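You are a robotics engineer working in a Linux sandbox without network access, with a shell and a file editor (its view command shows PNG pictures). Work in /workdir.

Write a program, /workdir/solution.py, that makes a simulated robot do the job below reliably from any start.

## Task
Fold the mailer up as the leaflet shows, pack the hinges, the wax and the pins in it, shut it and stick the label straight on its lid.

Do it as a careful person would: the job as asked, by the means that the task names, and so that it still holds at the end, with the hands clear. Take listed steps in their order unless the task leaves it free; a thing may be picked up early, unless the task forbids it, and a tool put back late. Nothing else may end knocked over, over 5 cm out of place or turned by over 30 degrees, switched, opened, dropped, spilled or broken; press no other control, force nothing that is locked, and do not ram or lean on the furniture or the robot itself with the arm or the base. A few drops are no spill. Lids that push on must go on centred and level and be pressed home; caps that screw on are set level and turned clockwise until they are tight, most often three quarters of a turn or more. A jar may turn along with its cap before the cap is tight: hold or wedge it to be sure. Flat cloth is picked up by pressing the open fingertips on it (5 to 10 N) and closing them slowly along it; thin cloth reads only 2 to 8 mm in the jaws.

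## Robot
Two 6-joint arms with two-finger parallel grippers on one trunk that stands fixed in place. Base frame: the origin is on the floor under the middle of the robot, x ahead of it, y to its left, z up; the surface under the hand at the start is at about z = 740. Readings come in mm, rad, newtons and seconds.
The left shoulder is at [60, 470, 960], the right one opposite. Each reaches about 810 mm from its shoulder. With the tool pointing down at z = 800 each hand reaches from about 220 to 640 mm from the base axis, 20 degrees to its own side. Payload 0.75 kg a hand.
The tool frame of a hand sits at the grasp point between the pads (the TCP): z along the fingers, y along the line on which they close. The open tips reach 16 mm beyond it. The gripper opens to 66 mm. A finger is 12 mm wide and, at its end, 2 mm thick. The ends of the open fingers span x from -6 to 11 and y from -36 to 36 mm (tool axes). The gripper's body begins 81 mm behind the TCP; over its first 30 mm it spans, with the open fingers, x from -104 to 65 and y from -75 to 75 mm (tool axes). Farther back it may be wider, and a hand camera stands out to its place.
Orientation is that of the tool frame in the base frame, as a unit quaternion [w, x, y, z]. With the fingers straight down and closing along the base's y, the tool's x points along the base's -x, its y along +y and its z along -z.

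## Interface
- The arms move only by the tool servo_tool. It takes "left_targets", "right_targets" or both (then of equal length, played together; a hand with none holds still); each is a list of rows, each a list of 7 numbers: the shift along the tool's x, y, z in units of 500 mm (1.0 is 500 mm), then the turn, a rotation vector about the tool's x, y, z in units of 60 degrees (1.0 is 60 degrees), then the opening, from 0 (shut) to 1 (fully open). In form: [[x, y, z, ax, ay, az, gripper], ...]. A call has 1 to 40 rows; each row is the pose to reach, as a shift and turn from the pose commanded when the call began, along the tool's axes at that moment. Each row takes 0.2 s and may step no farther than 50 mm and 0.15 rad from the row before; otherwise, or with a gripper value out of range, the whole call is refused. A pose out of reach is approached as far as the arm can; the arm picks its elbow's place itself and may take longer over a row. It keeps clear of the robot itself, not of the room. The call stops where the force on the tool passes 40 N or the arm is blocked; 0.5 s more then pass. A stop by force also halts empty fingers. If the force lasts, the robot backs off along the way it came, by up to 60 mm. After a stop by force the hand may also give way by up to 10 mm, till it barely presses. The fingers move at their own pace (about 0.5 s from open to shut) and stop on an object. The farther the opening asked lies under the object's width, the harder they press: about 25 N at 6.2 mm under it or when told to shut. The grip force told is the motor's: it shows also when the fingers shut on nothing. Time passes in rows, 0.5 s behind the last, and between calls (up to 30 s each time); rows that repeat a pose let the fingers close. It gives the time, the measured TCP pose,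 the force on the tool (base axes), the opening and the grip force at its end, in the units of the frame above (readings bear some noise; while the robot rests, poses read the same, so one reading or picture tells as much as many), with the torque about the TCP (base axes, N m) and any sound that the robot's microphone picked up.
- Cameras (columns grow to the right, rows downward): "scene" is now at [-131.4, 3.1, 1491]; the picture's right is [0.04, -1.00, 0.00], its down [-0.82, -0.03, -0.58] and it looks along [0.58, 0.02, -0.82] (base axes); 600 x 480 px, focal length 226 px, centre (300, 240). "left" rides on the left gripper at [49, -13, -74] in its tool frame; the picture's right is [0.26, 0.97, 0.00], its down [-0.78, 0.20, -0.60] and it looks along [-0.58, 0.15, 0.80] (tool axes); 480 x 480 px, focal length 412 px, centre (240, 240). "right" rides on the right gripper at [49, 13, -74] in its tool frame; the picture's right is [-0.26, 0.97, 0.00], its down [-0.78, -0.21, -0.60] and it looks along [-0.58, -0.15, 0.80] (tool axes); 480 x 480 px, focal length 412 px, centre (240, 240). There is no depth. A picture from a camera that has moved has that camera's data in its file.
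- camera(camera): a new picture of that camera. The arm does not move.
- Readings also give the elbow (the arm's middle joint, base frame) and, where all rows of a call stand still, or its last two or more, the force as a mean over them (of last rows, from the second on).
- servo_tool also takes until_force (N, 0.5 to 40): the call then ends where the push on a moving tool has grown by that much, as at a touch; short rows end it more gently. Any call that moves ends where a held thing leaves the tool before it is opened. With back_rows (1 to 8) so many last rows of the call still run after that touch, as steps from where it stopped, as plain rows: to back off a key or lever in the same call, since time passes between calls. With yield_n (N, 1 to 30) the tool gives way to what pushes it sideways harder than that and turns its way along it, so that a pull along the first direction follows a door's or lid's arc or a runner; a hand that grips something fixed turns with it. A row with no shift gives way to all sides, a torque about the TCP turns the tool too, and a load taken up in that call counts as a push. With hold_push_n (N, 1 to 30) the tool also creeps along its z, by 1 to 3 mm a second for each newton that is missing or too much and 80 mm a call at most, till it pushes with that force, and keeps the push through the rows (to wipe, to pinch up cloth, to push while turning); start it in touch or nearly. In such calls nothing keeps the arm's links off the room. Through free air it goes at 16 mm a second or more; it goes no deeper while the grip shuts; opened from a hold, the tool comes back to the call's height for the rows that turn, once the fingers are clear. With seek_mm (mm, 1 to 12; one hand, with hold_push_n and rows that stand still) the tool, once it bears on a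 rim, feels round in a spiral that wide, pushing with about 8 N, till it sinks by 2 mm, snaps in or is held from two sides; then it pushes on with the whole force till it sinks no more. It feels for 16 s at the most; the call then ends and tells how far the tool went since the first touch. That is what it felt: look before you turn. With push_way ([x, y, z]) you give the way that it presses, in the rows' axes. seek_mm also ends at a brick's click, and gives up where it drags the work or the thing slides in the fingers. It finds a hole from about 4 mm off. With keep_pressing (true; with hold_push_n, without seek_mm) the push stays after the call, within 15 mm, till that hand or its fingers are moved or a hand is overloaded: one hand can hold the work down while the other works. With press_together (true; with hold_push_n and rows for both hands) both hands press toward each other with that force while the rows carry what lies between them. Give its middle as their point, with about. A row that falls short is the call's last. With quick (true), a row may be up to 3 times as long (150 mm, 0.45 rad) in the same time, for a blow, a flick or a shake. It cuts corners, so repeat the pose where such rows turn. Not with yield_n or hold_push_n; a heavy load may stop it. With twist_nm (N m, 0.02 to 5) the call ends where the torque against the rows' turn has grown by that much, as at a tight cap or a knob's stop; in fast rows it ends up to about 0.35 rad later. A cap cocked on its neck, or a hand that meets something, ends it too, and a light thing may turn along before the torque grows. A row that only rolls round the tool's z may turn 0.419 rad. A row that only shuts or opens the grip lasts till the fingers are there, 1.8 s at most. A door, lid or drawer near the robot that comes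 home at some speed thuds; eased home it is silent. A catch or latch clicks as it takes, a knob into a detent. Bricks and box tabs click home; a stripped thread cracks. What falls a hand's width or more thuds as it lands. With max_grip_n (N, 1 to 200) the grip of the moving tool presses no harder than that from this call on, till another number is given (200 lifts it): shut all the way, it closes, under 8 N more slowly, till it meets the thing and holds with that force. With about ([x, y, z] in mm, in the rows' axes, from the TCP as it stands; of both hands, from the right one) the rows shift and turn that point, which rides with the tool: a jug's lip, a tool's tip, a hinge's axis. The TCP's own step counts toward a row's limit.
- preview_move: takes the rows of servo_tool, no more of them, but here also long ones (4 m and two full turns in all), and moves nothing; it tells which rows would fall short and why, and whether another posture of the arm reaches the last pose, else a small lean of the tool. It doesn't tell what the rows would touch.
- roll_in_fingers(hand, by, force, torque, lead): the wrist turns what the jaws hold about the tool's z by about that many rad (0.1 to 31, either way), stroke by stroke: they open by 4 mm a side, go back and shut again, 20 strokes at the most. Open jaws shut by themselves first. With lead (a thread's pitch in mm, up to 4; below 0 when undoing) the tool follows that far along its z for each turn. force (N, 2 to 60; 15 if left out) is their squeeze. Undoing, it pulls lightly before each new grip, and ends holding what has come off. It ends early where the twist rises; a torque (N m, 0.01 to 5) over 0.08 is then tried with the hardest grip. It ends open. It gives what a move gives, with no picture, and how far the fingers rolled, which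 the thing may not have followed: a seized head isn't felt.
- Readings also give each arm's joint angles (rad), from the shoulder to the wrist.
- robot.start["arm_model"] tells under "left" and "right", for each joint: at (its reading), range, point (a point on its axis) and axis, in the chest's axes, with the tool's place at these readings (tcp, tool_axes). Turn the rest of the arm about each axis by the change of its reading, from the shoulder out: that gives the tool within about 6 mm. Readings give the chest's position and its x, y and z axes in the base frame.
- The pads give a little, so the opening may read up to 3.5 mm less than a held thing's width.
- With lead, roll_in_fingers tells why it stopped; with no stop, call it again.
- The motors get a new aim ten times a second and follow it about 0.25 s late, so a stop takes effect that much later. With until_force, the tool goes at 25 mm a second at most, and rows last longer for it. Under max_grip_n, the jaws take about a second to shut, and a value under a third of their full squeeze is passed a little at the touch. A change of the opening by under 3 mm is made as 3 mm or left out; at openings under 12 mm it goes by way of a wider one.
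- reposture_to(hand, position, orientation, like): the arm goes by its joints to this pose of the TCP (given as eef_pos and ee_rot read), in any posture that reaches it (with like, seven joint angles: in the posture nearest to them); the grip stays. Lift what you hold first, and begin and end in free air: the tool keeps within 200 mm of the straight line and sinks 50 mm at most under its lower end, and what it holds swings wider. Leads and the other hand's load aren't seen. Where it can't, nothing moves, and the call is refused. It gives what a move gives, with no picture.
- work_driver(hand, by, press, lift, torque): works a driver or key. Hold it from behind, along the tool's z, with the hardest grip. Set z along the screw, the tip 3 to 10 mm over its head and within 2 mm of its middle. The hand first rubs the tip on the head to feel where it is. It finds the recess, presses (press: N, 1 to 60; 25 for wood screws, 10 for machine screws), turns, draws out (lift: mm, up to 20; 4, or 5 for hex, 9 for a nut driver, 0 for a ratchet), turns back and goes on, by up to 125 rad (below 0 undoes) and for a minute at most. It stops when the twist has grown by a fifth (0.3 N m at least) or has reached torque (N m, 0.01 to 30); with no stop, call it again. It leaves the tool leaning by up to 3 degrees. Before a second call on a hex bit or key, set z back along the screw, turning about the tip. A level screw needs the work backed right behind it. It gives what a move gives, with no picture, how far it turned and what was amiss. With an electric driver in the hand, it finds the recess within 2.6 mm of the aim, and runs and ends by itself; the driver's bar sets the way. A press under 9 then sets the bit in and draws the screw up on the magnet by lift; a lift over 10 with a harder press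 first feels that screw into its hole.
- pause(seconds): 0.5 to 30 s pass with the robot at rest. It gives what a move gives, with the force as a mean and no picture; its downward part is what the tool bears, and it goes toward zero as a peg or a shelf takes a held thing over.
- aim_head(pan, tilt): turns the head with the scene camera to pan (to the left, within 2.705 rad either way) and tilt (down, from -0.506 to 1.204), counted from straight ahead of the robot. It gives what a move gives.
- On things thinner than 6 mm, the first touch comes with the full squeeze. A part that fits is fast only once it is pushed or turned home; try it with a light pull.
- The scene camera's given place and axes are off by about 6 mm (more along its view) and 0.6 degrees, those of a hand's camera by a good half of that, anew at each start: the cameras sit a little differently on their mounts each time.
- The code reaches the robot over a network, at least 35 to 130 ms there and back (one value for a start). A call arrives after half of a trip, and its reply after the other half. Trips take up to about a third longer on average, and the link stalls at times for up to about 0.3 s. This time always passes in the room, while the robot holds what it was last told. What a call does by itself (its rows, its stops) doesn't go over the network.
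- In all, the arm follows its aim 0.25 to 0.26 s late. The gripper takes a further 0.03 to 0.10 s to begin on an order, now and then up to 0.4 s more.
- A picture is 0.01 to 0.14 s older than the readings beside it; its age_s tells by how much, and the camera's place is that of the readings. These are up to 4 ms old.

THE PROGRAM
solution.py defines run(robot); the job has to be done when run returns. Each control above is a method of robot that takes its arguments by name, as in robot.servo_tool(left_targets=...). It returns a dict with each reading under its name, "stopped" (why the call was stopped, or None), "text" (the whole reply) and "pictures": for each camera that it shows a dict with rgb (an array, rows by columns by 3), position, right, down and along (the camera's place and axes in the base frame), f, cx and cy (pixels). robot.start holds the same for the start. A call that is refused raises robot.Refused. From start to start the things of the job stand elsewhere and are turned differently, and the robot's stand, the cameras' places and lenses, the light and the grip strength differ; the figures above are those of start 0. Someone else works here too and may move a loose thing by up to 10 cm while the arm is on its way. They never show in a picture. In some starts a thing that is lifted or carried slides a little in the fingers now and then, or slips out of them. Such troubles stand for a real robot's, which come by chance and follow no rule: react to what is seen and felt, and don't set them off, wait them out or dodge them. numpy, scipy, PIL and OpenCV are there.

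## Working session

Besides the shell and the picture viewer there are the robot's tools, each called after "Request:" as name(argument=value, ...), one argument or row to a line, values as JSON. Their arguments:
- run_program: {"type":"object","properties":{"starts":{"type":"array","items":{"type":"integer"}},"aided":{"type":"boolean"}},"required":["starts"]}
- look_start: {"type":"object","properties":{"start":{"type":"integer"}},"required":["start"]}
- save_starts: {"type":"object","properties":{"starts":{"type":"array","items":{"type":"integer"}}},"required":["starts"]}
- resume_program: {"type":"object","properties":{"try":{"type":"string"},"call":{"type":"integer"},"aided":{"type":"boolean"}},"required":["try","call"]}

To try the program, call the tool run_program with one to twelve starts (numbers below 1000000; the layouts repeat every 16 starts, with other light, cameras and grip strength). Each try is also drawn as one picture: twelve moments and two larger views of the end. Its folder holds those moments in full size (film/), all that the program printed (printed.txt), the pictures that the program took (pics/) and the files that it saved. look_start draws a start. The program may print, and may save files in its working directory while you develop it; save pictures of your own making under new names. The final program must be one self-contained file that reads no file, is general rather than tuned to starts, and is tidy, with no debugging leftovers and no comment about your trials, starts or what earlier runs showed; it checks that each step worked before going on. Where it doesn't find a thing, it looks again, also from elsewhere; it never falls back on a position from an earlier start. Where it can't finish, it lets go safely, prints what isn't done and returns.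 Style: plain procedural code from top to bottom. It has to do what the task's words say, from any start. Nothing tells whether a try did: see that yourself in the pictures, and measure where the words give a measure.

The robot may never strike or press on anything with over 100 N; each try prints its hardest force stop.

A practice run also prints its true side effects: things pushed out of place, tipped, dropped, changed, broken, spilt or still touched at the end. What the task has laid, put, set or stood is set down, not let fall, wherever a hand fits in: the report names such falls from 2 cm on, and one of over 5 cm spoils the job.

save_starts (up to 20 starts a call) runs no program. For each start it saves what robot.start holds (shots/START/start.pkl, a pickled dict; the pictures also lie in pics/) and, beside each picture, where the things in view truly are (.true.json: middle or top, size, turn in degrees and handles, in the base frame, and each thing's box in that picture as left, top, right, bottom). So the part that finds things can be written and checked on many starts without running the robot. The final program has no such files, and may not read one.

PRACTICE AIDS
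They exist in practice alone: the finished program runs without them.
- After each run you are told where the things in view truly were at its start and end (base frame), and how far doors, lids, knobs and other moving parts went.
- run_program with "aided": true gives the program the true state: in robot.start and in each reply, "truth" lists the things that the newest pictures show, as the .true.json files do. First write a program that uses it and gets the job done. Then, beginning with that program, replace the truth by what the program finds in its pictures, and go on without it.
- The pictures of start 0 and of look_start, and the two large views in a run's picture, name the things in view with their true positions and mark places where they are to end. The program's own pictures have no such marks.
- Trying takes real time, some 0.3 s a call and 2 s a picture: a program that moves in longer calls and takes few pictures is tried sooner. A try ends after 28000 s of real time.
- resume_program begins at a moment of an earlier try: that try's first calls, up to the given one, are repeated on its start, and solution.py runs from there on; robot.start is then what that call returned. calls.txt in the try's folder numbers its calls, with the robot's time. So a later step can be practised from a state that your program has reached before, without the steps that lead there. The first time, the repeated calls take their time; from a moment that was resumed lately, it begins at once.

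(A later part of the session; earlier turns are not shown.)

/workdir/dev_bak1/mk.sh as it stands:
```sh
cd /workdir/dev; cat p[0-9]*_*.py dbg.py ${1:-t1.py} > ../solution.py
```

Request:
run_program(
  starts=[44,45,46,47,48,49,52,54,56,57,58,59],
  aided=true,
)

```text
start 44: the program ran to its end; ended at 3611 s after 1521 calls; force stops 1, the hardest at 40 N; side effects: none; picture: runs/119_start44/film.png
truly, at the start (base frame, mm): mailer middle [303.0, 180.0, 741.0], turned -70.0 degrees; hinges middle [406.0, 556.0, 753.0], turned -86.0 degrees; mailer inside top [307.0, 181.0, 743.0], turned -70.0 degrees; wax middle [459.0, 424.0, 750.0], turned -47.0 degrees; pins middle [563.0, 310.0, 752.0], turned -68.0 degrees; label middle [464.0, -219.0, 815.0], turned -118.0 degrees; mailer right front ear middle [268.0, 41.0, 741.0], turned to -0.0 degrees (shut 90.0, open 0.0); mailer right wall top middle [356.0, 32.0, 741.0], turned to 0.0 degrees (shut 90.0, open 0.0); mailer right inner wall middle [366.0, 4.0, 741.0], turned to 0.0 degrees (shut 90.0, open 0.0); mailer right outer wall middle [346.0, 61.0, 741.0], turned to -0.0 degrees (shut 90.0, open 0.0); mailer left back ear middle [338.0, 318.0, 741.0], turned to 0.0 degrees (shut 90.0, open 0.0); mailer right back ear middle [418.0, 95.0, 741.0], turned to 0.0 degrees (shut 90.0, open 0.0); mailer front wall middle [226.0, 152.0, 741.0], turned to 0.0 degrees (shut 90.0, open 0.0); mailer left lid wing middle [419.0, 335.0, 741.0], turned to 0.0 degrees (shut 90.0, open 0.0); mailer left inner wall middle [240.0, 356.0, 741.0], turned to 0.0 degrees (shut 90.0, open 0.0); mailer left wall top middle [250.0, 327.0, 741.0], turned to 0.0 degrees (shut 90.0, open 0.0)
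truly, at the end (base frame, mm): label middle [390.0, -1.0, 796.0], turned -44.0 degrees; cubby divider middle [380.0, -759.0, 778.0], turned 0.0 degrees
truly, parts that move: mailer right front ear turns from 90 (shut) to 0 (open) degrees: -0 at the start, -24 to 147.1 on the way, 89.5 at the end; mailer right wall top turns from 90 (shut) to 0 (open) degrees: 0 at the start, -0.5 to 98.9 on the way, 90.3 at the end; mailer right inner wall turns from 90 (shut) to 0 (open) degrees: 0 at the start, -0.2 to 108.9 on the way, 89 at the end; mailer right outer wall turns from 90 (shut) to 0 (open) degrees: -0 at the start, -0.1 to 90.5 on the way, 89.5 at the end; mailer left back ear turns from 90 (shut) to 0 (open) degrees: 0 at the start, -50.6 to 151.4 on the way, 89.5 at the end; mailer right back ear turns from 90 (shut) to 0 (open) degrees: 0 at the start, -50.6 to 153.8 on the way, 89.5 at the end; mailer front wall turns from 90 (shut) to 0 (open) degrees: 0 at the start, 0 to 144.9 on the way, 89.4 at the end; mailer left lid wing turns from 90 (shut) to 0 (open) degrees: 0 at the start, -0.1 to 158.6 on the way, 92.7 at the end
Done: the mailer is folded, packed, shut and labelled.

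start 45: the program ran to its end; ended at 3426 s after 1522 calls; force stops 1, the hardest at 40 N; side effects: none; picture: runs/119_start45/film.png
truly, at the start (base frame, mm): mailer middle [341.0, 107.0, 741.0], turned -65.0 degrees; hinges middle [354.0, 450.0, 753.0], turned 46.0 degrees; mailer inside top [345.0, 109.0, 743.0], turned -65.0 degrees; wax middle [355.0, 365.0, 750.0], turned 8.0 degrees; pins middle [570.0, 394.0, 752.0], turned -27.0 degrees; label middle [341.0, -252.0, 815.0], turned -78.0 degrees; mailer right front ear middle [318.0, -34.0, 741.0], turned to -0.0 degrees (shut 90.0, open 0.0); mailer front wall middle [267.0, 73.0, 741.0], turned to 0.0 degrees (shut 90.0, open 0.0); mailer right outer wall middle [394.0, -7.0, 741.0], turned to -0.0 degrees (shut 90.0, open 0.0); mailer right wall top middle [407.0, -35.0, 741.0], turned to 0.0 degrees (shut 90.0, open 0.0); mailer right inner wall middle [419.0, -63.0, 741.0], turned to 0.0 degrees (shut 90.0, open 0.0); mailer right back ear middle [463.0, 33.0, 741.0], turned to 0.0 degrees (shut 90.0, open 0.0); mailer back wall middle [415.0, 141.0, 741.0], turned to -0.0 degrees (shut 90.0, open 0.0); mailer left front ear middle [219.0, 181.0, 741.0], turned to -0.0 degrees (shut 90.0, open 0.0); mailer left lid wing middle [444.0, 272.0, 741.0], turned to 0.0 degrees (shut 90.0, open 0.0); mailer left back ear middle [364.0, 248.0, 741.0], turned to 0.0 degrees (shut 90.0, open 0.0)
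truly, at the end (base frame, mm): label middle [368.0, 4.0, 795.0], turned -139.0 degrees; label feeder middle [388.0, -242.0, 777.0], turned -78.0 degrees; cubby divider middle [380.0, -759.0, 778.0], turned 0.0 degrees
truly, parts that move: mailer right front ear turns from 90 (shut) to 0 (open) degrees: -0 at the start, -17 to 149.1 on the way, 89.5 at the end; mailer front wall turns from 90 (shut) to 0 (open) degrees: 0 at the start, -0.1 to 142.4 on the way, 89.4 at the end; mailer right outer wall turns from 90 (shut) to 0 (open) degrees: -0 at the start, -0.1 to 90.5 on the way, 89.6 at the end; mailer right wall top turns from 90 (shut) to 0 (open) degrees: 0 at the start, 0 to 80 on the way, 79.9 at the end; mailer right inner wall turns from 90 (shut) to 0 (open) degrees: 0 at the start, 0 to 107.4 on the way, 99.2 at the end; mailer right back ear turns from 90 (shut) to 0 (open) degrees: 0 at the start, -38 to 145.5 on the way, 89.5 at the end; mailer back wall turns from 90 (shut) to 0 (open) degrees: -0 at the start, -0 to 149.2 on the way, 91 at the end; mailer left front ear turns from 90 (shut) to 0 (open) degrees: -0 at the start, -17 to 150 on the way, 89.5 at the end
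Done: the mailer is folded, packed, shut and labelled.

start 46: the program ran to its end; ended at 4186 s after 1705 calls; force stops 1, the hardest at 40 N; side effects: none; picture: runs/119_start46/film.png
truly, at the start (base frame, mm): mailer middle [289.0, 159.0, 741.0], turned -90.0 degrees; hinges middle [263.0, 447.0, 753.0], turned -173.0 degrees; mailer inside top [293.0, 159.0, 743.0], turned -90.0 degrees; wax middle [607.0, 330.0, 750.0], turned 83.0 degrees; pins middle [437.0, 402.0, 752.0], turned -27.0 degrees; label middle [507.0, -191.0, 815.0], turned -53.0 degrees; mailer right outer wall middle [288.0, 33.0, 741.0], turned to -0.0 degrees (shut 90.0, open 0.0); mailer right wall top middle [287.0, 2.0, 741.0], turned to 0.0 degrees (shut 90.0, open 0.0); mailer right inner wall middle [287.0, -29.0, 741.0], turned to 0.0 degrees (shut 90.0, open 0.0); mailer right front ear middle [207.0, 41.0, 741.0], turned to -0.0 degrees (shut 90.0, open 0.0); mailer right back ear middle [368.0, 40.0, 741.0], turned to 0.0 degrees (shut 90.0, open 0.0); mailer front wall middle [207.0, 159.0, 741.0], turned to 0.0 degrees (shut 90.0, open 0.0); mailer back wall middle [370.0, 158.0, 741.0], turned to -0.0 degrees (shut 90.0, open 0.0); mailer right lid wing middle [450.0, 50.0, 741.0], turned to 0.0 degrees (shut 90.0, open 0.0); mailer lid middle [450.0, 157.0, 741.0], turned to -0.0 degrees (shut 90.0, open 0.0); mailer left outer wall middle [290.0, 285.0, 741.0], turned to -0.0 degrees (shut 90.0, open 0.0)
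truly, at the end (base frame, mm): label middle [388.0, 59.0, 796.0], turned 50.0 degrees; cubby divider middle [380.0, -709.0, 778.0], turned 0.0 degrees; cubby divider middle [380.0, -751.0, 778.0], turned 0.0 degrees; divider block middle [380.0, -730.0, 751.0], turned -90.0 degrees
truly, parts that move: mailer right outer wall turns from 90 (shut) to 0 (open) degrees: -0 at the start, -0.1 to 90.5 on the way, 89.5 at the end; mailer right wall top turns from 90 (shut) to 0 (open) degrees: 0 at the start, -9 to 98.6 on the way, 89.6 at the end; mailer right inner wall turns from 90 (shut) to 0 (open) degrees: 0 at the start, 0 to 110.6 on the way, 89.6 at the end; mailer right front ear turns from 90 (shut) to 0 (open) degrees: -0 at the start, -29.8 to 150.2 on the way, 89.5 at the end; mailer right back ear turns from 90 (shut) to 0 (open) degrees: 0 at the start, -39.3 to 151.1 on the way, 89.5 at the end; mailer front wall turns from 90 (shut) to 0 (open) degrees: 0 at the start, 0 to 147.3 on the way, 89.3 at the end; mailer back wall turns from 90 (shut) to 0 (open) degrees: -0 at the start, -0 to 149.5 on the way, 91.2 at the end; mailer right lid wing turns from 90 (shut) to 0 (open) degrees: 0 at the start, 0 to 161.8 on the way, 95 at the end
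Done: the mailer is folded, packed, shut and labelled.

start 47: the program ran to its end; ended at 3641 s after 1623 calls; force stops 1, the hardest at 40 N; side effects: none; picture: runs/119_start47/film.png
truly, at the start (base frame, mm): mailer middle [346.0, 159.0, 741.0], turned -76.0 degrees; hinges middle [369.0, 561.0, 753.0], turned 147.0 degrees; mailer inside top [350.0, 159.0, 743.0], turned -76.0 degrees; wax middle [316.0, 451.0, 750.0], turned 42.0 degrees; pins middle [492.0, 412.0, 752.0], turned -170.0 degrees; label middle [362.0, -245.0, 815.0], turned -95.0 degrees; mailer right front ear middle [297.0, 24.0, 741.0], turned to -0.0 degrees (shut 90.0, open 0.0); mailer right outer wall middle [376.0, 36.0, 741.0], turned to -0.0 degrees (shut 90.0, open 0.0); mailer right wall top middle [384.0, 6.0, 741.0], turned to 0.0 degrees (shut 90.0, open 0.0); mailer right inner wall middle [391.0, -23.0, 741.0], turned to 0.0 degrees (shut 90.0, open 0.0); mailer front wall middle [267.0, 139.0, 741.0], turned to 0.0 degrees (shut 90.0, open 0.0); mailer right back ear middle [452.0, 63.0, 741.0], turned to 0.0 degrees (shut 90.0, open 0.0); mailer back wall middle [426.0, 178.0, 741.0], turned to -0.0 degrees (shut 90.0, open 0.0); mailer left inner wall middle [302.0, 340.0, 741.0], turned to 0.0 degrees (shut 90.0, open 0.0); mailer left front ear middle [240.0, 255.0, 741.0], turned to -0.0 degrees (shut 90.0, open 0.0); mailer right lid wing middle [529.0, 93.0, 741.0], turned to 0.0 degrees (shut 90.0, open 0.0)
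truly, at the end (base frame, mm): label middle [362.0, -245.0, 815.0], turned -95.0 degrees; label feeder middle [410.0, -250.0, 777.0], turned -95.0 degrees
truly, parts that move: mailer right front ear turns from 90 (shut) to 0 (open) degrees: -0 at the start, -27.7 to 147.6 on the way, 89.5 at the end; mailer right outer wall turns from 90 (shut) to 0 (open) degrees: -0 at the start, -0.1 to 90.5 on the way, 89.5 at the end; mailer right wall top turns from 90 (shut) to 0 (open) degrees: 0 at the start, -0.2 to 98.3 on the way, 88.7 at the end; mailer right inner wall turns from 90 (shut) to 0 (open) degrees: 0 at the start, -0.2 to 109 on the way, 90.5 at the end; mailer front wall turns from 90 (shut) to 0 (open) degrees: 0 at the start, 0 to 146.2 on the way, 89.4 at the end; mailer right back ear turns from 90 (shut) to 0 (open) degrees: 0 at the start, -52.7 to 152 on the way, 89.5 at the end; mailer back wall turns from 90 (shut) to 0 (open) degrees: -0 at the start, -0 to 153 on the way, 91 at the end; mailer left inner wall turns from 90 (shut) to 0 (open) degrees: 0 at the start, 0 to 106.2 on the way, 90.2 at the end
Not done, from this step on: the label could not be laid on the lid

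start 48: the program ran to its end; ended at 3536 s after 1541 calls; force stops 0; side effects: none; picture: runs/119_start48/film.png
truly, at the start (base frame, mm): mailer middle [345.0, 48.0, 741.0], turned -8.0 degrees; hinges middle [341.0, 455.0, 753.0], turned 104.0 degrees; mailer inside top [345.0, 52.0, 743.0], turned -8.0 degrees; wax middle [566.0, 404.0, 750.0], turned 119.0 degrees; pins middle [239.0, 336.0, 752.0], turned 27.0 degrees; label middle [502.0, -200.0, 815.0], turned -127.0 degrees; mailer front wall middle [333.0, -33.0, 741.0], turned to 0.0 degrees (shut 90.0, open 0.0); mailer left front ear middle [216.0, -14.0, 741.0], turned to -0.0 degrees (shut 90.0, open 0.0); mailer left outer wall middle [220.0, 66.0, 741.0], turned to -0.0 degrees (shut 90.0, open 0.0); mailer back wall middle [357.0, 128.0, 741.0], turned to -0.0 degrees (shut 90.0, open 0.0); mailer left back ear middle [239.0, 144.0, 741.0], turned to 0.0 degrees (shut 90.0, open 0.0); mailer right front ear middle [450.0, -49.0, 741.0], turned to -0.0 degrees (shut 90.0, open 0.0); mailer right outer wall middle [469.0, 29.0, 741.0], turned to -0.0 degrees (shut 90.0, open 0.0); mailer lid middle [368.0, 207.0, 741.0], turned to -0.0 degrees (shut 90.0, open 0.0); mailer right back ear middle [474.0, 109.0, 741.0], turned to 0.0 degrees (shut 90.0, open 0.0); mailer left lid wing middle [263.0, 224.0, 741.0], turned to 0.0 degrees (shut 90.0, open 0.0)
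truly, at the end (base frame, mm): label middle [386.0, -9.0, 796.0], turned -46.0 degrees
truly, parts that move: mailer front wall turns from 90 (shut) to 0 (open) degrees: 0 at the start, 0 to 141.7 on the way, 89.4 at the end; mailer left front ear turns from 90 (shut) to 0 (open) degrees: -0 at the start, -14.4 to 144.9 on the way, 89.5 at the end; mailer left outer wall turns from 90 (shut) to 0 (open) degrees: -0 at the start, -0.1 to 90.5 on the way, 89.5 at the end; mailer back wall turns from 90 (shut) to 0 (open) degrees: -0 at the start, -0 to 147.5 on the way, 91 at the end; mailer left back ear turns from 90 (shut) to 0 (open) degrees: 0 at the start, -30 to 145.6 on the way, 89.5 at the end; mailer right front ear turns from 90 (shut) to 0 (open) degrees: -0 at the start, -14.4 to 143.3 on the way, 89.5 at the end; mailer right outer wall turns from 90 (shut) to 0 (open) degrees: -0 at the start, -0.1 to 92.4 on the way, 89.5 at the end; mailer lid turns from 90 (shut) to 0 (open) degrees: -0 at the start, -60.2 to 91.5 on the way, 91.5 at the end
Done: the mailer is folded, packed, shut and labelled.

start 49: the program ran to its end; ended at 3388 s after 1462 calls; force stops 1, the hardest at 40 N; side effects: parcel hinge was dropped, not set down; hinges was let fall 19 cm into its place; picture: runs/119_start49/film.png
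truly, at the start (base frame, mm): mailer middle [317.0, 170.0, 741.0], turned -66.0 degrees; hinges middle [385.0, 534.0, 753.0], turned 21.0 degrees; mailer inside top [320.0, 172.0, 743.0], turned -66.0 degrees; wax middle [565.0, 501.0, 750.0], turned 4.0 degrees; pins middle [365.0, 408.0, 752.0], turned 164.0 degrees; label middle [471.0, -256.0, 815.0], turned -88.0 degrees; mailer right front ear middle [291.0, 29.0, 741.0], turned to -0.0 degrees (shut 90.0, open 0.0); mailer left lid wing middle [423.0, 333.0, 741.0], turned to 0.0 degrees (shut 90.0, open 0.0); mailer left back ear middle [343.0, 311.0, 741.0], turned to 0.0 degrees (shut 90.0, open 0.0); mailer right outer wall middle [367.0, 55.0, 741.0], turned to -0.0 degrees (shut 90.0, open 0.0); mailer right wall top middle [380.0, 26.0, 741.0], turned to 0.0 degrees (shut 90.0, open 0.0); mailer left inner wall middle [242.0, 342.0, 741.0], turned to 0.0 degrees (shut 90.0, open 0.0); mailer right inner wall middle [392.0, -1.0, 741.0], turned to 0.0 degrees (shut 90.0, open 0.0); mailer front wall middle [242.0, 138.0, 741.0], turned to 0.0 degrees (shut 90.0, open 0.0); mailer left wall top middle [254.0, 314.0, 741.0], turned to 0.0 degrees (shut 90.0, open 0.0); mailer left outer wall middle [266.0, 286.0, 741.0], turned to -0.0 degrees (shut 90.0, open 0.0)
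truly, at the end (base frame, mm): label middle [356.0, 34.0, 796.0], turned -54.0 degrees
truly, parts that move: mailer right front ear turns from 90 (shut) to 0 (open) degrees: -0 at the start, -28 to 146.4 on the way, 89.5 at the end; mailer left lid wing turns from 90 (shut) to 0 (open) degrees: 0 at the start, 0 to 159.2 on the way, 93 at the end; mailer left back ear turns from 90 (shut) to 0 (open) degrees: 0 at the start, -42 to 149.4 on the way, 89.5 at the end; mailer right outer wall turns from 90 (shut) to 0 (open) degrees: -0 at the start, -0.1 to 90.5 on the way, 89.5 at the end; mailer right wall top turns from 90 (shut) to 0 (open) degrees: 0 at the start, 0 to 98.4 on the way, 90.6 at the end; mailer left inner wall turns from 90 (shut) to 0 (open) degrees: 0 at the start, -0.2 to 109.5 on the way, 89.2 at the end; mailer right inner wall turns from 90 (shut) to 0 (open) degrees: 0 at the start, 0 to 106.6 on the way, 88.6 at the end; mailer front wall turns from 90 (shut) to 0 (open) degrees: 0 at the start, 0 to 146.9 on the way, 89.4 at the end
Done: the mailer is folded, packed, shut and labelled.

start 52: the program ran to its end; ended at 1325 s after 506 calls; force stops 3, the hardest at 41 N; side effects: none; picture: runs/119_start52/film.png
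truly, at the start (base frame, mm): mailer middle [399.0, -9.0, 741.0], turned -4.0 degrees; hinges middle [354.0, 420.0, 753.0], turned -125.0 degrees; mailer inside top [400.0, -5.0, 743.0], turned -4.0 degrees; wax middle [537.0, 419.0, 750.0], turned 21.0 degrees; pins middle [606.0, 245.0, 752.0], turned -73.0 degrees; label middle [392.0, -232.0, 815.0], turned -113.0 degrees; mailer tuck flap middle [416.0, 228.0, 741.0], turned to -0.0 degrees (shut 90.0, open 0.0); mailer front wall middle [394.0, -90.0, 741.0], turned to 0.0 degrees (shut 90.0, open 0.0); mailer left front ear middle [276.0, -81.0, 741.0], turned to -0.0 degrees (shut 90.0, open 0.0); mailer left outer wall middle [274.0, 0.0, 741.0], turned to -0.0 degrees (shut 90.0, open 0.0); mailer left wall top middle [243.0, 2.0, 741.0], turned to 0.0 degrees (shut 90.0, open 0.0); mailer back wall middle [405.0, 73.0, 741.0], turned to -0.0 degrees (shut 90.0, open 0.0); mailer lid middle [411.0, 152.0, 741.0], turned to -0.0 degrees (shut 90.0, open 0.0); mailer left back ear middle [287.0, 79.0, 741.0], turned to 0.0 degrees (shut 90.0, open 0.0); mailer left inner wall middle [213.0, 4.0, 741.0], turned to 0.0 degrees (shut 90.0, open 0.0); mailer left lid wing middle [304.0, 160.0, 741.0], turned to 0.0 degrees (shut 90.0, open 0.0)
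truly, at the end (base frame, mm): mailer middle [403.0, 18.0, 741.0], turned -121.0 degrees; hinges middle [401.0, 628.0, 753.0], turned -179.0 degrees; mailer inside top [407.0, 16.0, 743.0], turned -121.0 degrees; wax middle [530.0, 637.0, 750.0], turned 1.0 degrees; pins middle [283.0, 628.0, 752.0], turned -180.0 degrees; label middle [392.0, -232.0, 815.0], turned -113.0 degrees; label feeder middle [436.0, -251.0, 777.0], turned -113.0 degrees
truly, parts that move: mailer tuck flap turns from 90 (shut) to 0 (open) degrees: -0 at the start, -0 to 42 on the way, 19.7 at the end; mailer front wall turns from 90 (shut) to 0 (open) degrees: 0 at the start, 0 to 38.3 on the way, 19.5 at the end; mailer left front ear turns from 90 (shut) to 0 (open) degrees: -0 at the start, -0 to 0.4 on the way, 0.4 at the end; mailer left outer wall turns from 90 (shut) to 0 (open) degrees: -0 at the start, -0 to 0.3 on the way, 0.1 at the end; mailer left wall top turns from 90 (shut) to 0 (open) degrees: 0 at the start, 0 to 0.2 on the way, 0.2 at the end; mailer back wall turns from 90 (shut) to 0 (open) degrees: -0 at the start, -0 to 148.2 on the way, 75.6 at the end; mailer lid turns from 90 (shut) to 0 (open) degrees: -0 at the start, -61.7 to 13.9 on the way, -31.5 at the end; mailer left back ear turns from 90 (shut) to 0 (open) degrees: 0 at the start, -33.9 to 0 on the way, -16 at the end
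Not done, from this step on: the front wall does not stand

start 54: the program ran to its end; ended at 3739 s after 1638 calls; force stops 1, the hardest at 40 N; side effects: none; picture: runs/119_start54/film.png
truly, at the start (base frame, mm): mailer middle [355.0, 154.0, 741.0], turned -102.0 degrees; hinges middle [371.0, 436.0, 753.0], turned -55.0 degrees; mailer inside top [359.0, 153.0, 743.0], turned -102.0 degrees; wax middle [602.0, 279.0, 750.0], turned -65.0 degrees; pins middle [589.0, 411.0, 752.0], turned -58.0 degrees; label middle [395.0, -213.0, 815.0], turned -122.0 degrees; mailer right wall top middle [323.0, 1.0, 741.0], turned to 0.0 degrees (shut 90.0, open 0.0); mailer right inner wall middle [317.0, -29.0, 741.0], turned to 0.0 degrees (shut 90.0, open 0.0); mailer right outer wall middle [329.0, 31.0, 741.0], turned to -0.0 degrees (shut 90.0, open 0.0); mailer right front ear middle [252.0, 55.0, 741.0], turned to -0.0 degrees (shut 90.0, open 0.0); mailer right back ear middle [409.0, 22.0, 741.0], turned to 0.0 degrees (shut 90.0, open 0.0); mailer front wall middle [276.0, 171.0, 741.0], turned to 0.0 degrees (shut 90.0, open 0.0); mailer back wall middle [435.0, 137.0, 741.0], turned to -0.0 degrees (shut 90.0, open 0.0); mailer right lid wing middle [492.0, 16.0, 741.0], turned to 0.0 degrees (shut 90.0, open 0.0); mailer left inner wall middle [394.0, 337.0, 741.0], turned to 0.0 degrees (shut 90.0, open 0.0); mailer left wall top middle [388.0, 308.0, 741.0], turned to 0.0 degrees (shut 90.0, open 0.0)
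truly, at the end (base frame, mm): label middle [393.0, -4.0, 796.0], turned -41.0 degrees; label feeder middle [435.0, -239.0, 777.0], turned -122.0 degrees
truly, parts that move: mailer right wall top turns from 90 (shut) to 0 (open) degrees: 0 at the start, -0.1 to 98.1 on the way, 87.2 at the end; mailer right inner wall turns from 90 (shut) to 0 (open) degrees: 0 at the start, 0 to 100.9 on the way, 92 at the end; mailer right outer wall turns from 90 (shut) to 0 (open) degrees: -0 at the start, -0.1 to 90.5 on the way, 89.5 at the end; mailer right front ear turns from 90 (shut) to 0 (open) degrees: -0 at the start, -19.8 to 147.7 on the way, 89.5 at the end; mailer right back ear turns from 90 (shut) to 0 (open) degrees: 0 at the start, -50.2 to 145.4 on the way, 89.5 at the end; mailer front wall turns from 90 (shut) to 0 (open) degrees: 0 at the start, 0 to 143.4 on the way, 89.4 at the end; mailer back wall turns from 90 (shut) to 0 (open) degrees: -0 at the start, -0 to 152.3 on the way, 91 at the end; mailer right lid wing turns from 90 (shut) to 0 (open) degrees: 0 at the start, -0.3 to 158 on the way, 92 at the end
Done: the mailer is folded, packed, shut and labelled.

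start 56: the program ran to its end; ended at 3091 s after 1345 calls; force stops 0; side effects: none; picture: runs/119_start56/film.png
truly, at the start (base frame, mm): mailer middle [457.0, 205.0, 741.0], turned -54.0 degrees; hinges middle [466.0, 449.0, 753.0], turned -93.0 degrees; mailer inside top [460.0, 207.0, 743.0], turned -54.0 degrees; wax middle [438.0, 547.0, 750.0], turned -149.0 degrees; pins middle [391.0, 452.0, 752.0], turned 157.0 degrees; label middle [513.0, -208.0, 815.0], turned -53.0 degrees; mailer front wall middle [391.0, 157.0, 741.0], turned to 0.0 degrees (shut 90.0, open 0.0); mailer right front ear middle [461.0, 62.0, 741.0], turned to -0.0 degrees (shut 90.0, open 0.0); mailer left inner wall middle [348.0, 357.0, 741.0], turned to 0.0 degrees (shut 90.0, open 0.0); mailer left wall top middle [366.0, 332.0, 741.0], turned to 0.0 degrees (shut 90.0, open 0.0); mailer left front ear middle [323.0, 254.0, 741.0], turned to -0.0 degrees (shut 90.0, open 0.0); mailer left outer wall middle [384.0, 307.0, 741.0], turned to -0.0 degrees (shut 90.0, open 0.0); mailer left back ear middle [453.0, 348.0, 741.0], turned to 0.0 degrees (shut 90.0, open 0.0); mailer right outer wall middle [530.0, 102.0, 741.0], turned to -0.0 degrees (shut 90.0, open 0.0); mailer right wall top middle [548.0, 77.0, 741.0], turned to 0.0 degrees (shut 90.0, open 0.0); mailer right inner wall middle [566.0, 52.0, 741.0], turned to 0.0 degrees (shut 90.0, open 0.0)
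truly, at the end (base frame, mm): mailer middle [458.0, 56.0, 741.0], turned 146.0 degrees; hinges middle [481.0, 697.0, 753.0], turned -179.0 degrees; mailer inside top [456.0, 53.0, 743.0], turned 146.0 degrees; wax middle [438.0, 547.0, 750.0], turned -149.0 degrees; pins middle [388.0, 646.0, 752.0], turned -180.0 degrees; label middle [513.0, -208.0, 815.0], turned -53.0 degrees
truly, parts that move: mailer front wall turns from 90 (shut) to 0 (open) degrees: 0 at the start, 0 to 141.3 on the way, 89.1 at the end; mailer right front ear turns from 90 (shut) to 0 (open) degrees: -0 at the start, -13.7 to 146.9 on the way, 89.4 at the end; mailer left inner wall turns from 90 (shut) to 0 (open) degrees: 0 at the start, -0.2 to 111.4 on the way, 98.5 at the end; mailer left wall top turns from 90 (shut) to 0 (open) degrees: 0 at the start, 0 to 82.3 on the way, 80.6 at the end; mailer left front ear turns from 90 (shut) to 0 (open) degrees: -0 at the start, -13.7 to 143.1 on the way, 89.4 at the end; mailer left outer wall turns from 90 (shut) to 0 (open) degrees: -0 at the start, -1.6 to 92.8 on the way, 89.6 at the end; mailer left back ear turns from 90 (shut) to 0 (open) degrees: 0 at the start, -23.3 to 147.2 on the way, 89.5 at the end; mailer right outer wall turns from 90 (shut) to 0 (open) degrees: -0 at the start, -0.1 to 90.6 on the way, 89.5 at the end
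Not done, from this step on: a wing of the lid does not stay in

start 57: the program ran to its end; ended at 4004 s after 1665 calls; force stops 2, the hardest at 50 N; side effects: none; picture: runs/119_start57/film.png
truly, at the start (base frame, mm): mailer middle [417.0, 105.0, 741.0], turned 42.0 degrees; hinges middle [267.0, 508.0, 753.0], turned 62.0 degrees; mailer inside top [415.0, 108.0, 743.0], turned 42.0 degrees; wax middle [584.0, 463.0, 750.0], turned -83.0 degrees; pins middle [488.0, 398.0, 752.0], turned 18.0 degrees; label middle [400.0, -210.0, 815.0], turned -74.0 degrees; mailer left wall top middle [302.0, -1.0, 741.0], turned to 0.0 degrees (shut 90.0, open 0.0); mailer left inner wall middle [279.0, -21.0, 741.0], turned to 0.0 degrees (shut 90.0, open 0.0); mailer left outer wall middle [324.0, 20.0, 741.0], turned to -0.0 degrees (shut 90.0, open 0.0); mailer left back ear middle [276.0, 84.0, 741.0], turned to 0.0 degrees (shut 90.0, open 0.0); mailer left front ear middle [384.0, -34.0, 741.0], turned to -0.0 degrees (shut 90.0, open 0.0); mailer left lid wing middle [229.0, 153.0, 741.0], turned to 0.0 degrees (shut 90.0, open 0.0); mailer back wall middle [362.0, 166.0, 741.0], turned to -0.0 degrees (shut 90.0, open 0.0); mailer front wall middle [472.0, 45.0, 741.0], turned to 0.0 degrees (shut 90.0, open 0.0); mailer right lid wing middle [387.0, 297.0, 741.0], turned to 0.0 degrees (shut 90.0, open 0.0); mailer lid middle [309.0, 224.0, 741.0], turned to -0.0 degrees (shut 90.0, open 0.0)
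truly, at the end (base frame, mm): label middle [412.0, 33.0, 796.0], turned -36.0 degrees; cubby divider middle [380.0, -709.0, 778.0], turned 0.0 degrees; cubby divider middle [380.0, -751.0, 778.0], turned 0.0 degrees; divider block middle [380.0, -730.0, 751.0], turned -90.0 degrees
truly, parts that move: mailer left wall top turns from 90 (shut) to 0 (open) degrees: 0 at the start, -7.3 to 95.1 on the way, 93.5 at the end; mailer left inner wall turns from 90 (shut) to 0 (open) degrees: 0 at the start, -0.1 to 111.5 on the way, 85.8 at the end; mailer left outer wall turns from 90 (shut) to 0 (open) degrees: -0 at the start, -0.1 to 92.5 on the way, 89.5 at the end; mailer left back ear turns from 90 (shut) to 0 (open) degrees: 0 at the start, -27.9 to 148.6 on the way, 89.5 at the end; mailer left front ear turns from 90 (shut) to 0 (open) degrees: -0 at the start, -9.9 to 144.7 on the way, 89.5 at the end; mailer left lid wing turns from 90 (shut) to 0 (open) degrees: 0 at the start, -0.9 to 157.8 on the way, 89.3 at the end; mailer back wall turns from 90 (shut) to 0 (open) degrees: -0 at the start, -0 to 146.9 on the way, 91 at the end; mailer front wall turns from 90 (shut) to 0 (open) degrees: 0 at the start, 0 to 139.5 on the way, 89.4 at the end
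Done: the mailer is folded, packed, shut and labelled.

start 58: the program ran to its end; ended at 3582 s after 1582 calls; force stops 0; side effects: none; picture: runs/119_start58/film.png
truly, at the start (base frame, mm): mailer middle [470.0, 170.0, 741.0], turned 58.0 degrees; hinges middle [634.0, 501.0, 753.0], turned -91.0 degrees; mailer inside top [466.0, 172.0, 743.0], turned 58.0 degrees; wax middle [370.0, 531.0, 750.0], turned 25.0 degrees; pins middle [450.0, 401.0, 752.0], turned 86.0 degrees; label middle [419.0, -238.0, 815.0], turned -55.0 degrees; mailer right lid wing middle [388.0, 346.0, 741.0], turned to 0.0 degrees (shut 90.0, open 0.0); mailer left inner wall middle [371.0, 10.0, 741.0], turned to 0.0 degrees (shut 90.0, open 0.0); mailer left wall top middle [387.0, 36.0, 741.0], turned to 0.0 degrees (shut 90.0, open 0.0); mailer right back ear middle [464.0, 313.0, 741.0], turned to 0.0 degrees (shut 90.0, open 0.0); mailer left back ear middle [339.0, 111.0, 741.0], turned to 0.0 degrees (shut 90.0, open 0.0); mailer left outer wall middle [403.0, 62.0, 741.0], turned to -0.0 degrees (shut 90.0, open 0.0); mailer lid middle [333.0, 255.0, 741.0], turned to -0.0 degrees (shut 90.0, open 0.0); mailer tuck flap middle [268.0, 295.0, 741.0], turned to -0.0 degrees (shut 90.0, open 0.0); mailer left lid wing middle [276.0, 164.0, 741.0], turned to 0.0 degrees (shut 90.0, open 0.0); mailer back wall middle [400.0, 213.0, 741.0], turned to -0.0 degrees (shut 90.0, open 0.0)
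truly, at the end (base frame, mm): label middle [378.0, 49.0, 796.0], turned -118.0 degrees
truly, parts that move: mailer right lid wing turns from 90 (shut) to 0 (open) degrees: 0 at the start, -0.6 to 161.9 on the way, 95.5 at the end; mailer left inner wall turns from 90 (shut) to 0 (open) degrees: 0 at the start, -0.1 to 110.6 on the way, 93.7 at the end; mailer left wall top turns from 90 (shut) to 0 (open) degrees: 0 at the start, -0.6 to 92.5 on the way, 85.5 at the end; mailer right back ear turns from 90 (shut) to 0 (open) degrees: 0 at the start, -38.3 to 144.4 on the way, 89.5 at the end; mailer left back ear turns from 90 (shut) to 0 (open) degrees: 0 at the start, -38.3 to 148.4 on the way, 89.5 at the end; mailer left outer wall turns from 90 (shut) to 0 (open) degrees: -0 at the start, -0.1 to 92.3 on the way, 89.5 at the end; mailer lid turns from 90 (shut) to 0 (open) degrees: -0 at the start, -61.8 to 91.5 on the way, 91.5 at the end; mailer tuck flap turns from 90 (shut) to 0 (open) degrees: -0 at the start, -0 to 119.2 on the way, 88 at the end
Done: the mailer is folded, packed, shut and labelled.

start 59: the program ran to its end; ended at 3501 s after 1483 calls; force stops 1, the hardest at 44 N; side effects: none; picture: runs/119_start59/film.png
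truly, at the start (base frame, mm): mailer middle [383.0, 215.0, 741.0], turned -45.0 degrees; hinges middle [301.0, 428.0, 753.0], turned 180.0 degrees; mailer inside top [386.0, 218.0, 743.0], turned -45.0 degrees; wax middle [381.0, 538.0, 750.0], turned -65.0 degrees; pins middle [626.0, 502.0, 752.0], turned -120.0 degrees; label middle [287.0, -235.0, 815.0], turned -72.0 degrees; mailer right front ear middle [410.0, 75.0, 741.0], turned to -0.0 degrees (shut 90.0, open 0.0); mailer front wall middle [325.0, 158.0, 741.0], turned to 0.0 degrees (shut 90.0, open 0.0); mailer left inner wall middle [251.0, 348.0, 741.0], turned to 0.0 degrees (shut 90.0, open 0.0); mailer left wall top middle [272.0, 326.0, 741.0], turned to 0.0 degrees (shut 90.0, open 0.0); mailer left back ear middle [356.0, 356.0, 741.0], turned to 0.0 degrees (shut 90.0, open 0.0); mailer left outer wall middle [294.0, 304.0, 741.0], turned to -0.0 degrees (shut 90.0, open 0.0); label feeder middle [332.0, -220.0, 777.0], turned -72.0 degrees; mailer left lid wing middle [422.0, 405.0, 741.0], turned to 0.0 degrees (shut 90.0, open 0.0); mailer left front ear middle [242.0, 242.0, 741.0], turned to -0.0 degrees (shut 90.0, open 0.0); mailer right outer wall middle [472.0, 126.0, 741.0], turned to -0.0 degrees (shut 90.0, open 0.0)
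truly, at the end (base frame, mm): label middle [366.0, 59.0, 795.0], turned -126.0 degrees; label feeder middle [333.0, -220.0, 777.0], turned -72.0 degrees; cubby divider middle [380.0, -709.0, 778.0], turned 0.0 degrees; cubby divider middle [380.0, -751.0, 778.0], turned 0.0 degrees; divider block middle [380.0, -730.0, 751.0], turned -90.0 degrees
truly, parts that move: mailer right front ear turns from 90 (shut) to 0 (open) degrees: -0 at the start, -15 to 145.8 on the way, 89.5 at the end; mailer front wall turns from 90 (shut) to 0 (open) degrees: 0 at the start, -0.1 to 141.9 on the way, 89.4 at the end; mailer left inner wall turns from 90 (shut) to 0 (open) degrees: 0 at the start, -0.1 to 104.4 on the way, 94.3 at the end; mailer left wall top turns from 90 (shut) to 0 (open) degrees: 0 at the start, -6.9 to 92.8 on the way, 84.9 at the end; mailer left back ear turns from 90 (shut) to 0 (open) degrees: 0 at the start, -44.9 to 146.7 on the way, 89.5 at the end; mailer left outer wall turns from 90 (shut) to 0 (open) degrees: -0 at the start, -0.1 to 90.5 on the way, 89.5 at the end; mailer left lid wing turns from 90 (shut) to 0 (open) degrees: 0 at the start, 0 to 157 on the way, 88.9 at the end; mailer left front ear turns from 90 (shut) to 0 (open) degrees: -0 at the start, -15 to 147.8 on the way, 89.5 at the end
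Done: the mailer is folded, packed, shut and labelled.
```

```bash
cd /workdir; for r in runs/119_*; do echo "== $r $(tail -1 $r/log.txt | sed 's/  */ /g' | cut -c1-200)"; awk '/^ *[0-9]+ +[A-Z_]+( |$)/ && !/BACK_OUT/ {step=$2} /limit|blocked|REFUSED|UNSEEN|no hold| X [a-z_]+ the (finger|ridge)/ && !/ X (move|stroke|follow|drag|travel|settle|together)/ {s=$0; gsub(/  +/," ",s); gsub(/\(the readings are from after the stop\)|the force on the tool passed its|; the commanded pose is now the measured one/,"",s); if (s !~ / X / || s ~ /finger|ridge/) print "   ", step, substr(s,1,150)}' $r/log.txt; done
```

```text
== runs/119_start44 1521 END t=4386 (376 14 -44) front:89 back:91 lid:92 tuck:88 i-:93 w-?93 i+:89 w+:93 ('label', array([20.8, -1.6, 56. ]), 0, 3)
    PINCH_UP  399 ! stopped in row 5 (left hand):  limit at 40 N  []
== runs/119_start45 1522 END t=4235 (391 8 -135) front:89 back:91 lid:92 tuck:88 i-:96 w-:93 i+:99 w+:89 ('label', array([ 19.1, -13.4, 55. ]), -4, 3)
    PINCH_UP  193 ! stopped in row 12 (right hand):  limit at 40 N  []
== runs/119_start46 1705 END t=4946 (376 42 49) front:89 back:91 lid:91 tuck:88 i-:94 w-:89 i+:90 w+:95 ('label', array([20.3, 1.6, 56. ]), 1, 3)
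    PINCH_UP  621 ! stopped in row 5 (left hand):  limit at 40 N  []
== runs/119_start47 1622 END t=4309 (380 46 52) front:89 back:91 lid:92 tuck:88 i-:90 w-:93 i+:90 w+:92 ('label', array([-238.9, -166.2, 75. ]), -147, 0)
    CLEAR_TABLE  115 ! stopped in row 5 (left hand):  limit at 40 N  []
    REFUSED 1472 REFUSED it found no way there; nothing moved
== runs/119_start48 1541 END t=4257 (374 6 -46) front:89 back:91 lid:92 tuck:88 i-:90 w-:93 i+:92 w+:93 ('label', array([19.5, -1.6, 56. ]), 0, 3)
== runs/119_start49 1462 END t=4235 (345 50 -52) front:89 back:91 lid:92 tuck:88 i-:89 w-?93 i+:89 w+:89 ('label', array([19.8, -1.3, 56. ]), -2, 3)
    PINCH_UP  317 ! stopped in row 13 (left hand):  limit at 40 N  []
    X  722 X roll_side the ridge is not under the finger
== runs/119_start52  506 END t=1339 (403 18 -121) front:20 back:76 lid:-32 tuck:20 be-:-16 be+:-16 ('label', array([220. , 119.3, 75. ]), 8, 0)
    PINCH_UP  424 ! stopped in row 2 (left hand):  limit at 40 N  []
    FOLD_FRONT  454 ! stopped in row 2 (left hand):  limit at 41 N  []
    FOLD_FRONT  485 ! stopped in row 2 (left hand):  limit at 41 N  []
== runs/119_start54 1638 END t=4543 (378 6 -40) front:89 back:91 lid:92 tuck:88 i-:96 w-?92 i+:92 w+:92 ('label', array([17.2, 2.1, 56. ]), -1, 3)
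    CLEAR_TABLE  143 ! stopped in row 2 (left hand):  limit at 40 N  []
== runs/119_start56 1345 END t=3910 (458 56 146) front:89 back:91 lid:-28 tuck:24 i-:98 w-:71 i+:93 w+:81 ('label', array([-193.2, 188.1, 75. ]), 161, 0)
== runs/119_start57 1665 END t=4746 (402 48 -36) front:89 back:91 lid:92 tuck:88 i-:86 w-?89 i+:94 w+:90 ('label', array([17.7, -6.2, 56. ]), 0, 3)
    PINCH_UP  369 ! stopped in row 2 (left hand):  limit at 48 N  []
    FOLD_FRONT  398 ! stopped in row 2 (left hand):  limit at 50 N  []
== runs/119_start58 1582 END t=4526 (390 64 -119) front:89 back:91 lid:92 tuck:88 i-:94 w-:95 i+:86 w+:96 ('label', array([19.6, -3.6, 56. ]), 1, 3)
== runs/119_start59 1483 END t=4288 (389 65 -127) front:89 back:91 lid:92 tuck:88 i-:94 w-:89 i+:92 w+:92 ('label', array([ 18.6, -14.8, 55. ]), 1, 3)
    PINCH_UP  149 ! stopped in row 4 (left hand):  limit at 44 N  []
```

```bash
cd /workdir; for r in runs/119_*; do echo -n "${r: -2}: "; awk '/^ *[0-9]+ +[A-Z_]+( |$)/ {c[$2]++} / slide / {c["slide"]++} END {for (k in c) printf "%s=%d ", substr(tolower(k),1,7), c[k]; print ""}' $r/log.txt | tr ' ' '\n' | grep -v "calibra\|clear_t\|^end\|press_l.=1\|stick_l=1\|=$" | sort | tr '\n' ' '; echo; done; python dev/sm.py 119_start49 "PACK" "FOLD_TUCK" item,grip,nl | cut -c1-200
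```

```text
44:  back_ou=2 fold_ba=1 fold_ea=4 fold_fr=2 fold_tu=1 fold_wi=2 pack=3 pinch_u=5 press_l=1 press_l=1 roll_si=2 slide=15 square_=1 tack_la=1 tuck_in=1 x=4 
45:  back_ou=2 fold_ba=1 fold_ea=4 fold_fr=1 fold_tu=1 fold_wi=2 pack=3 pinch_u=4 press_l=1 press_l=1 roll_si=2 slide=17 square_=1 tack_la=1 tuck_in=1 x=2 
46:  back_ou=2 fold_ba=1 fold_ea=4 fold_fr=1 fold_tu=1 fold_wi=2 pack=3 pinch_u=5 press_l=1 press_l=1 roll_si=2 slide=28 square_=1 tack_la=1 tuck_in=1 x=4 
47:  back_ou=3 fold_ba=1 fold_ea=4 fold_fr=2 fold_tu=1 fold_wi=2 pack=3 pinch_u=5 press_l=1 refused=1 roll_si=2 slide=18 square_=1 tack_la=4 tuck_in=1 x=3 
48:  back_ou=1 fold_ba=1 fold_ea=4 fold_fr=1 fold_tu=1 fold_wi=2 pack=3 pinch_u=6 press_l=1 press_l=1 roll_si=2 slide=16 square_=1 tack_la=1 tuck_in=1 
49:  back_ou=3 fold_ba=1 fold_ea=4 fold_fr=1 fold_tu=1 fold_wi=2 pack=3 pinch_u=5 press_l=1 press_l=1 roll_si=3 slide=13 square_=2 tack_la=1 tuck_in=1 x=5 
52:  back_ou=4 fold_ba=1 fold_fr=3 pinch_u=3 slide=5 x=9 
54:  back_ou=2 fold_ba=1 fold_ea=4 fold_fr=1 fold_tu=1 fold_wi=2 pack=3 pinch_u=6 press_l=1 press_l=1 roll_si=2 slide=18 square_=1 tack_la=1 tuck_in=2 x=2 
56:  back_ou=1 fold_ba=1 fold_ea=4 fold_fr=1 fold_wi=4 pinch_u=4 roll_si=2 slide=19 square_=1 
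57:  back_ou=3 fold_ba=1 fold_ea=4 fold_fr=3 fold_tu=1 fold_wi=2 pack=3 pinch_u=4 press_l=1 press_l=1 roll_si=2 slide=20 square_=1 tack_la=1 tuck_in=1 x=6 
58:  back_ou=1 fold_ba=1 fold_ea=4 fold_fr=1 fold_tu=1 fold_wi=2 pack=3 pinch_u=7 press_l=1 press_l=1 roll_si=2 slide=15 square_=1 tack_la=1 tuck_in=1 
59:  back_ou=2 fold_ba=1 fold_ea=4 fold_fr=1 fold_tu=1 fold_wi=2 pack=3 pinch_u=6 press_l=1 press_l=1 roll_si=2 slide=18 square_=1 tack_la=1 tuck_in=1 x=4 
== 119_start49 
1119 PACK wax 
1121 item wax [559.8 502.4] 20 (array([-5.2, 1.4]), 0, [740.0, 760.0], 0) 
1121 shift wax 0.04 0.10 [349. 52. 767.5] 
1131 grip l 35.4 9.5 
1143 item wax [352.6 55.1] 20 (array([-4.4, 1.1]), 0, [743.0, 763.0], 0) [-0.4 4.7] 
1143 PACK hinges 
1145 item hinges [378.9 535.2] 26 (array([-6.1, 1.2]), 1, [740.0, 766.0], 0) 
1145 shift hinges 0.01 0.00 [320. 86.5 772.9] 
1154 grip l 43.6 9.9 
1155 ! row 9 (left hand): the held thing left the tool [] 
1161 item hinges [406. 480.9] 26 (array([-6. , -0.1]), 0, [740.0, 766.0], 0) 
1165 seen l [-3.3 1. 0.7] 2 (352 52 -54) 
1165 shift hinges 0.00 0.00 [319.6 87.4 772.9] 
1173 grip l 43.6 9.5 
1174 ! row 29 (left hand): the held thing left the tool ['heard: thud'] 
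1180 item hinges [320.8 93.6] 26 (array([-4.2, -0.4]), 1, [743.0, 769.0], 0) [-49.3 1.9] 
1180 PACK pins 
1183 item pins [336.5 627.2] 24 (array([-6.5, 0.2]), 0, [740.0, 764.0], 0) 
1183 shift pins 0.48 0.67 [376.2 16.1 771.5] 
1191 grip l 39.6 9.8 
1205 item pins [377.7 17.6] 24 (array([-4.3, 0.6]), 1, [743.0, 767.0], 0) [45.6 2.1] 
1209 seen l [-4.7 -0.1 0.8] 2 (353 52 -54)
```

```bash
cd /workdir; ls dev; wc dev/p*.py; cat dev/mk.sh; ls runs | tail -15
```

```text
base0.py
c1.py
c2.py
c3.pkl
c3.py
c4.py
c5.py
c6.py
c7.py
c8.py
c9.py
cal1.py
cals.pkl
clr.py
crop.py
dbg.py
e1.py
ed.py
err0.py
err1.py
err2.py
est.py
ev.pkl
ev.py
f1.py
f2.py
f3.py
f4.py
f5.py
f6.py
f7.py
fit0.py
fits.pkl
g.sh
geo.py
hd.sh
i1.py
i2.py
i3.py
i4.py
i5.py
j1.py
j2.py
j3.py
j4.py
j5.py
j6.py
j7.py
j8.py
j9.py
k1.py
k2.py
k3.py
k4.py
kin.py
lg.sh
mark_123.pkl
mk.sh
mont.py
off.py
old_p3.txt
p1_kin.py
p2_move.py
p3_model.py
p40_see.py
p45_shape.py
p5_plan.py
p6_jobs.py
p7_look.py
p8_fold.py
p90_pack.py
p91_label.py
p99_run.py
pn.py
q1.py
q2.py
q3.py
q4.py
rl.py
s1.txt
s2.txt
sim.py
sm.py
stiff.py
t0.py
t1.py
t2.py
top.py
v1.py
v2.py
v3.py
v4.py
v5.py
v6.py
v7.py
v8.py
vw.py
why.py
   147    802   4907 dev/p1_kin.py
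   198   1209   8889 dev/p2_move.py
    75    607   3973 dev/p3_model.py
   281   1888  14752 dev/p40_see.py
   150   1328   9500 dev/p45_shape.py
   151   1272   8860 dev/p5_plan.py
   279   2652  16866 dev/p6_jobs.py
   126    925   6805 dev/p7_look.py
   385   2175  16563 dev/p8_fold.py
   143    841   6429 dev/p90_pack.py
   258   1662  12201 dev/p91_label.py
    37    177   1682 dev/p99_run.py
    14    142    975 dev/pn.py
  2244  15680 112402 total
cd /workdir/dev; for f in p1_kin p2_move p3_model p40_see p45_shape p5_plan p6_jobs p7_look p8_fold p90_pack p91_label p99_run; do python - $f <<'P'
import sys; print(open(sys.argv[1] + '.py').read().strip('\n') + '\n\n')
P
done | sed -e :a -e '/^\n*$/{$d;N;ba' -e '}' > ../final.py
if [ "$1" = final ]; then cp ../final.py ../solution.py; else cat ../final.py dbg.py ${1:-t1.py} > ../solution.py; fi
117_start42
117_start43
118_start33
119_start44
119_start45
119_start46
119_start47
119_start48
119_start49
119_start52
119_start54
119_start56
119_start57
119_start58
119_start59
```

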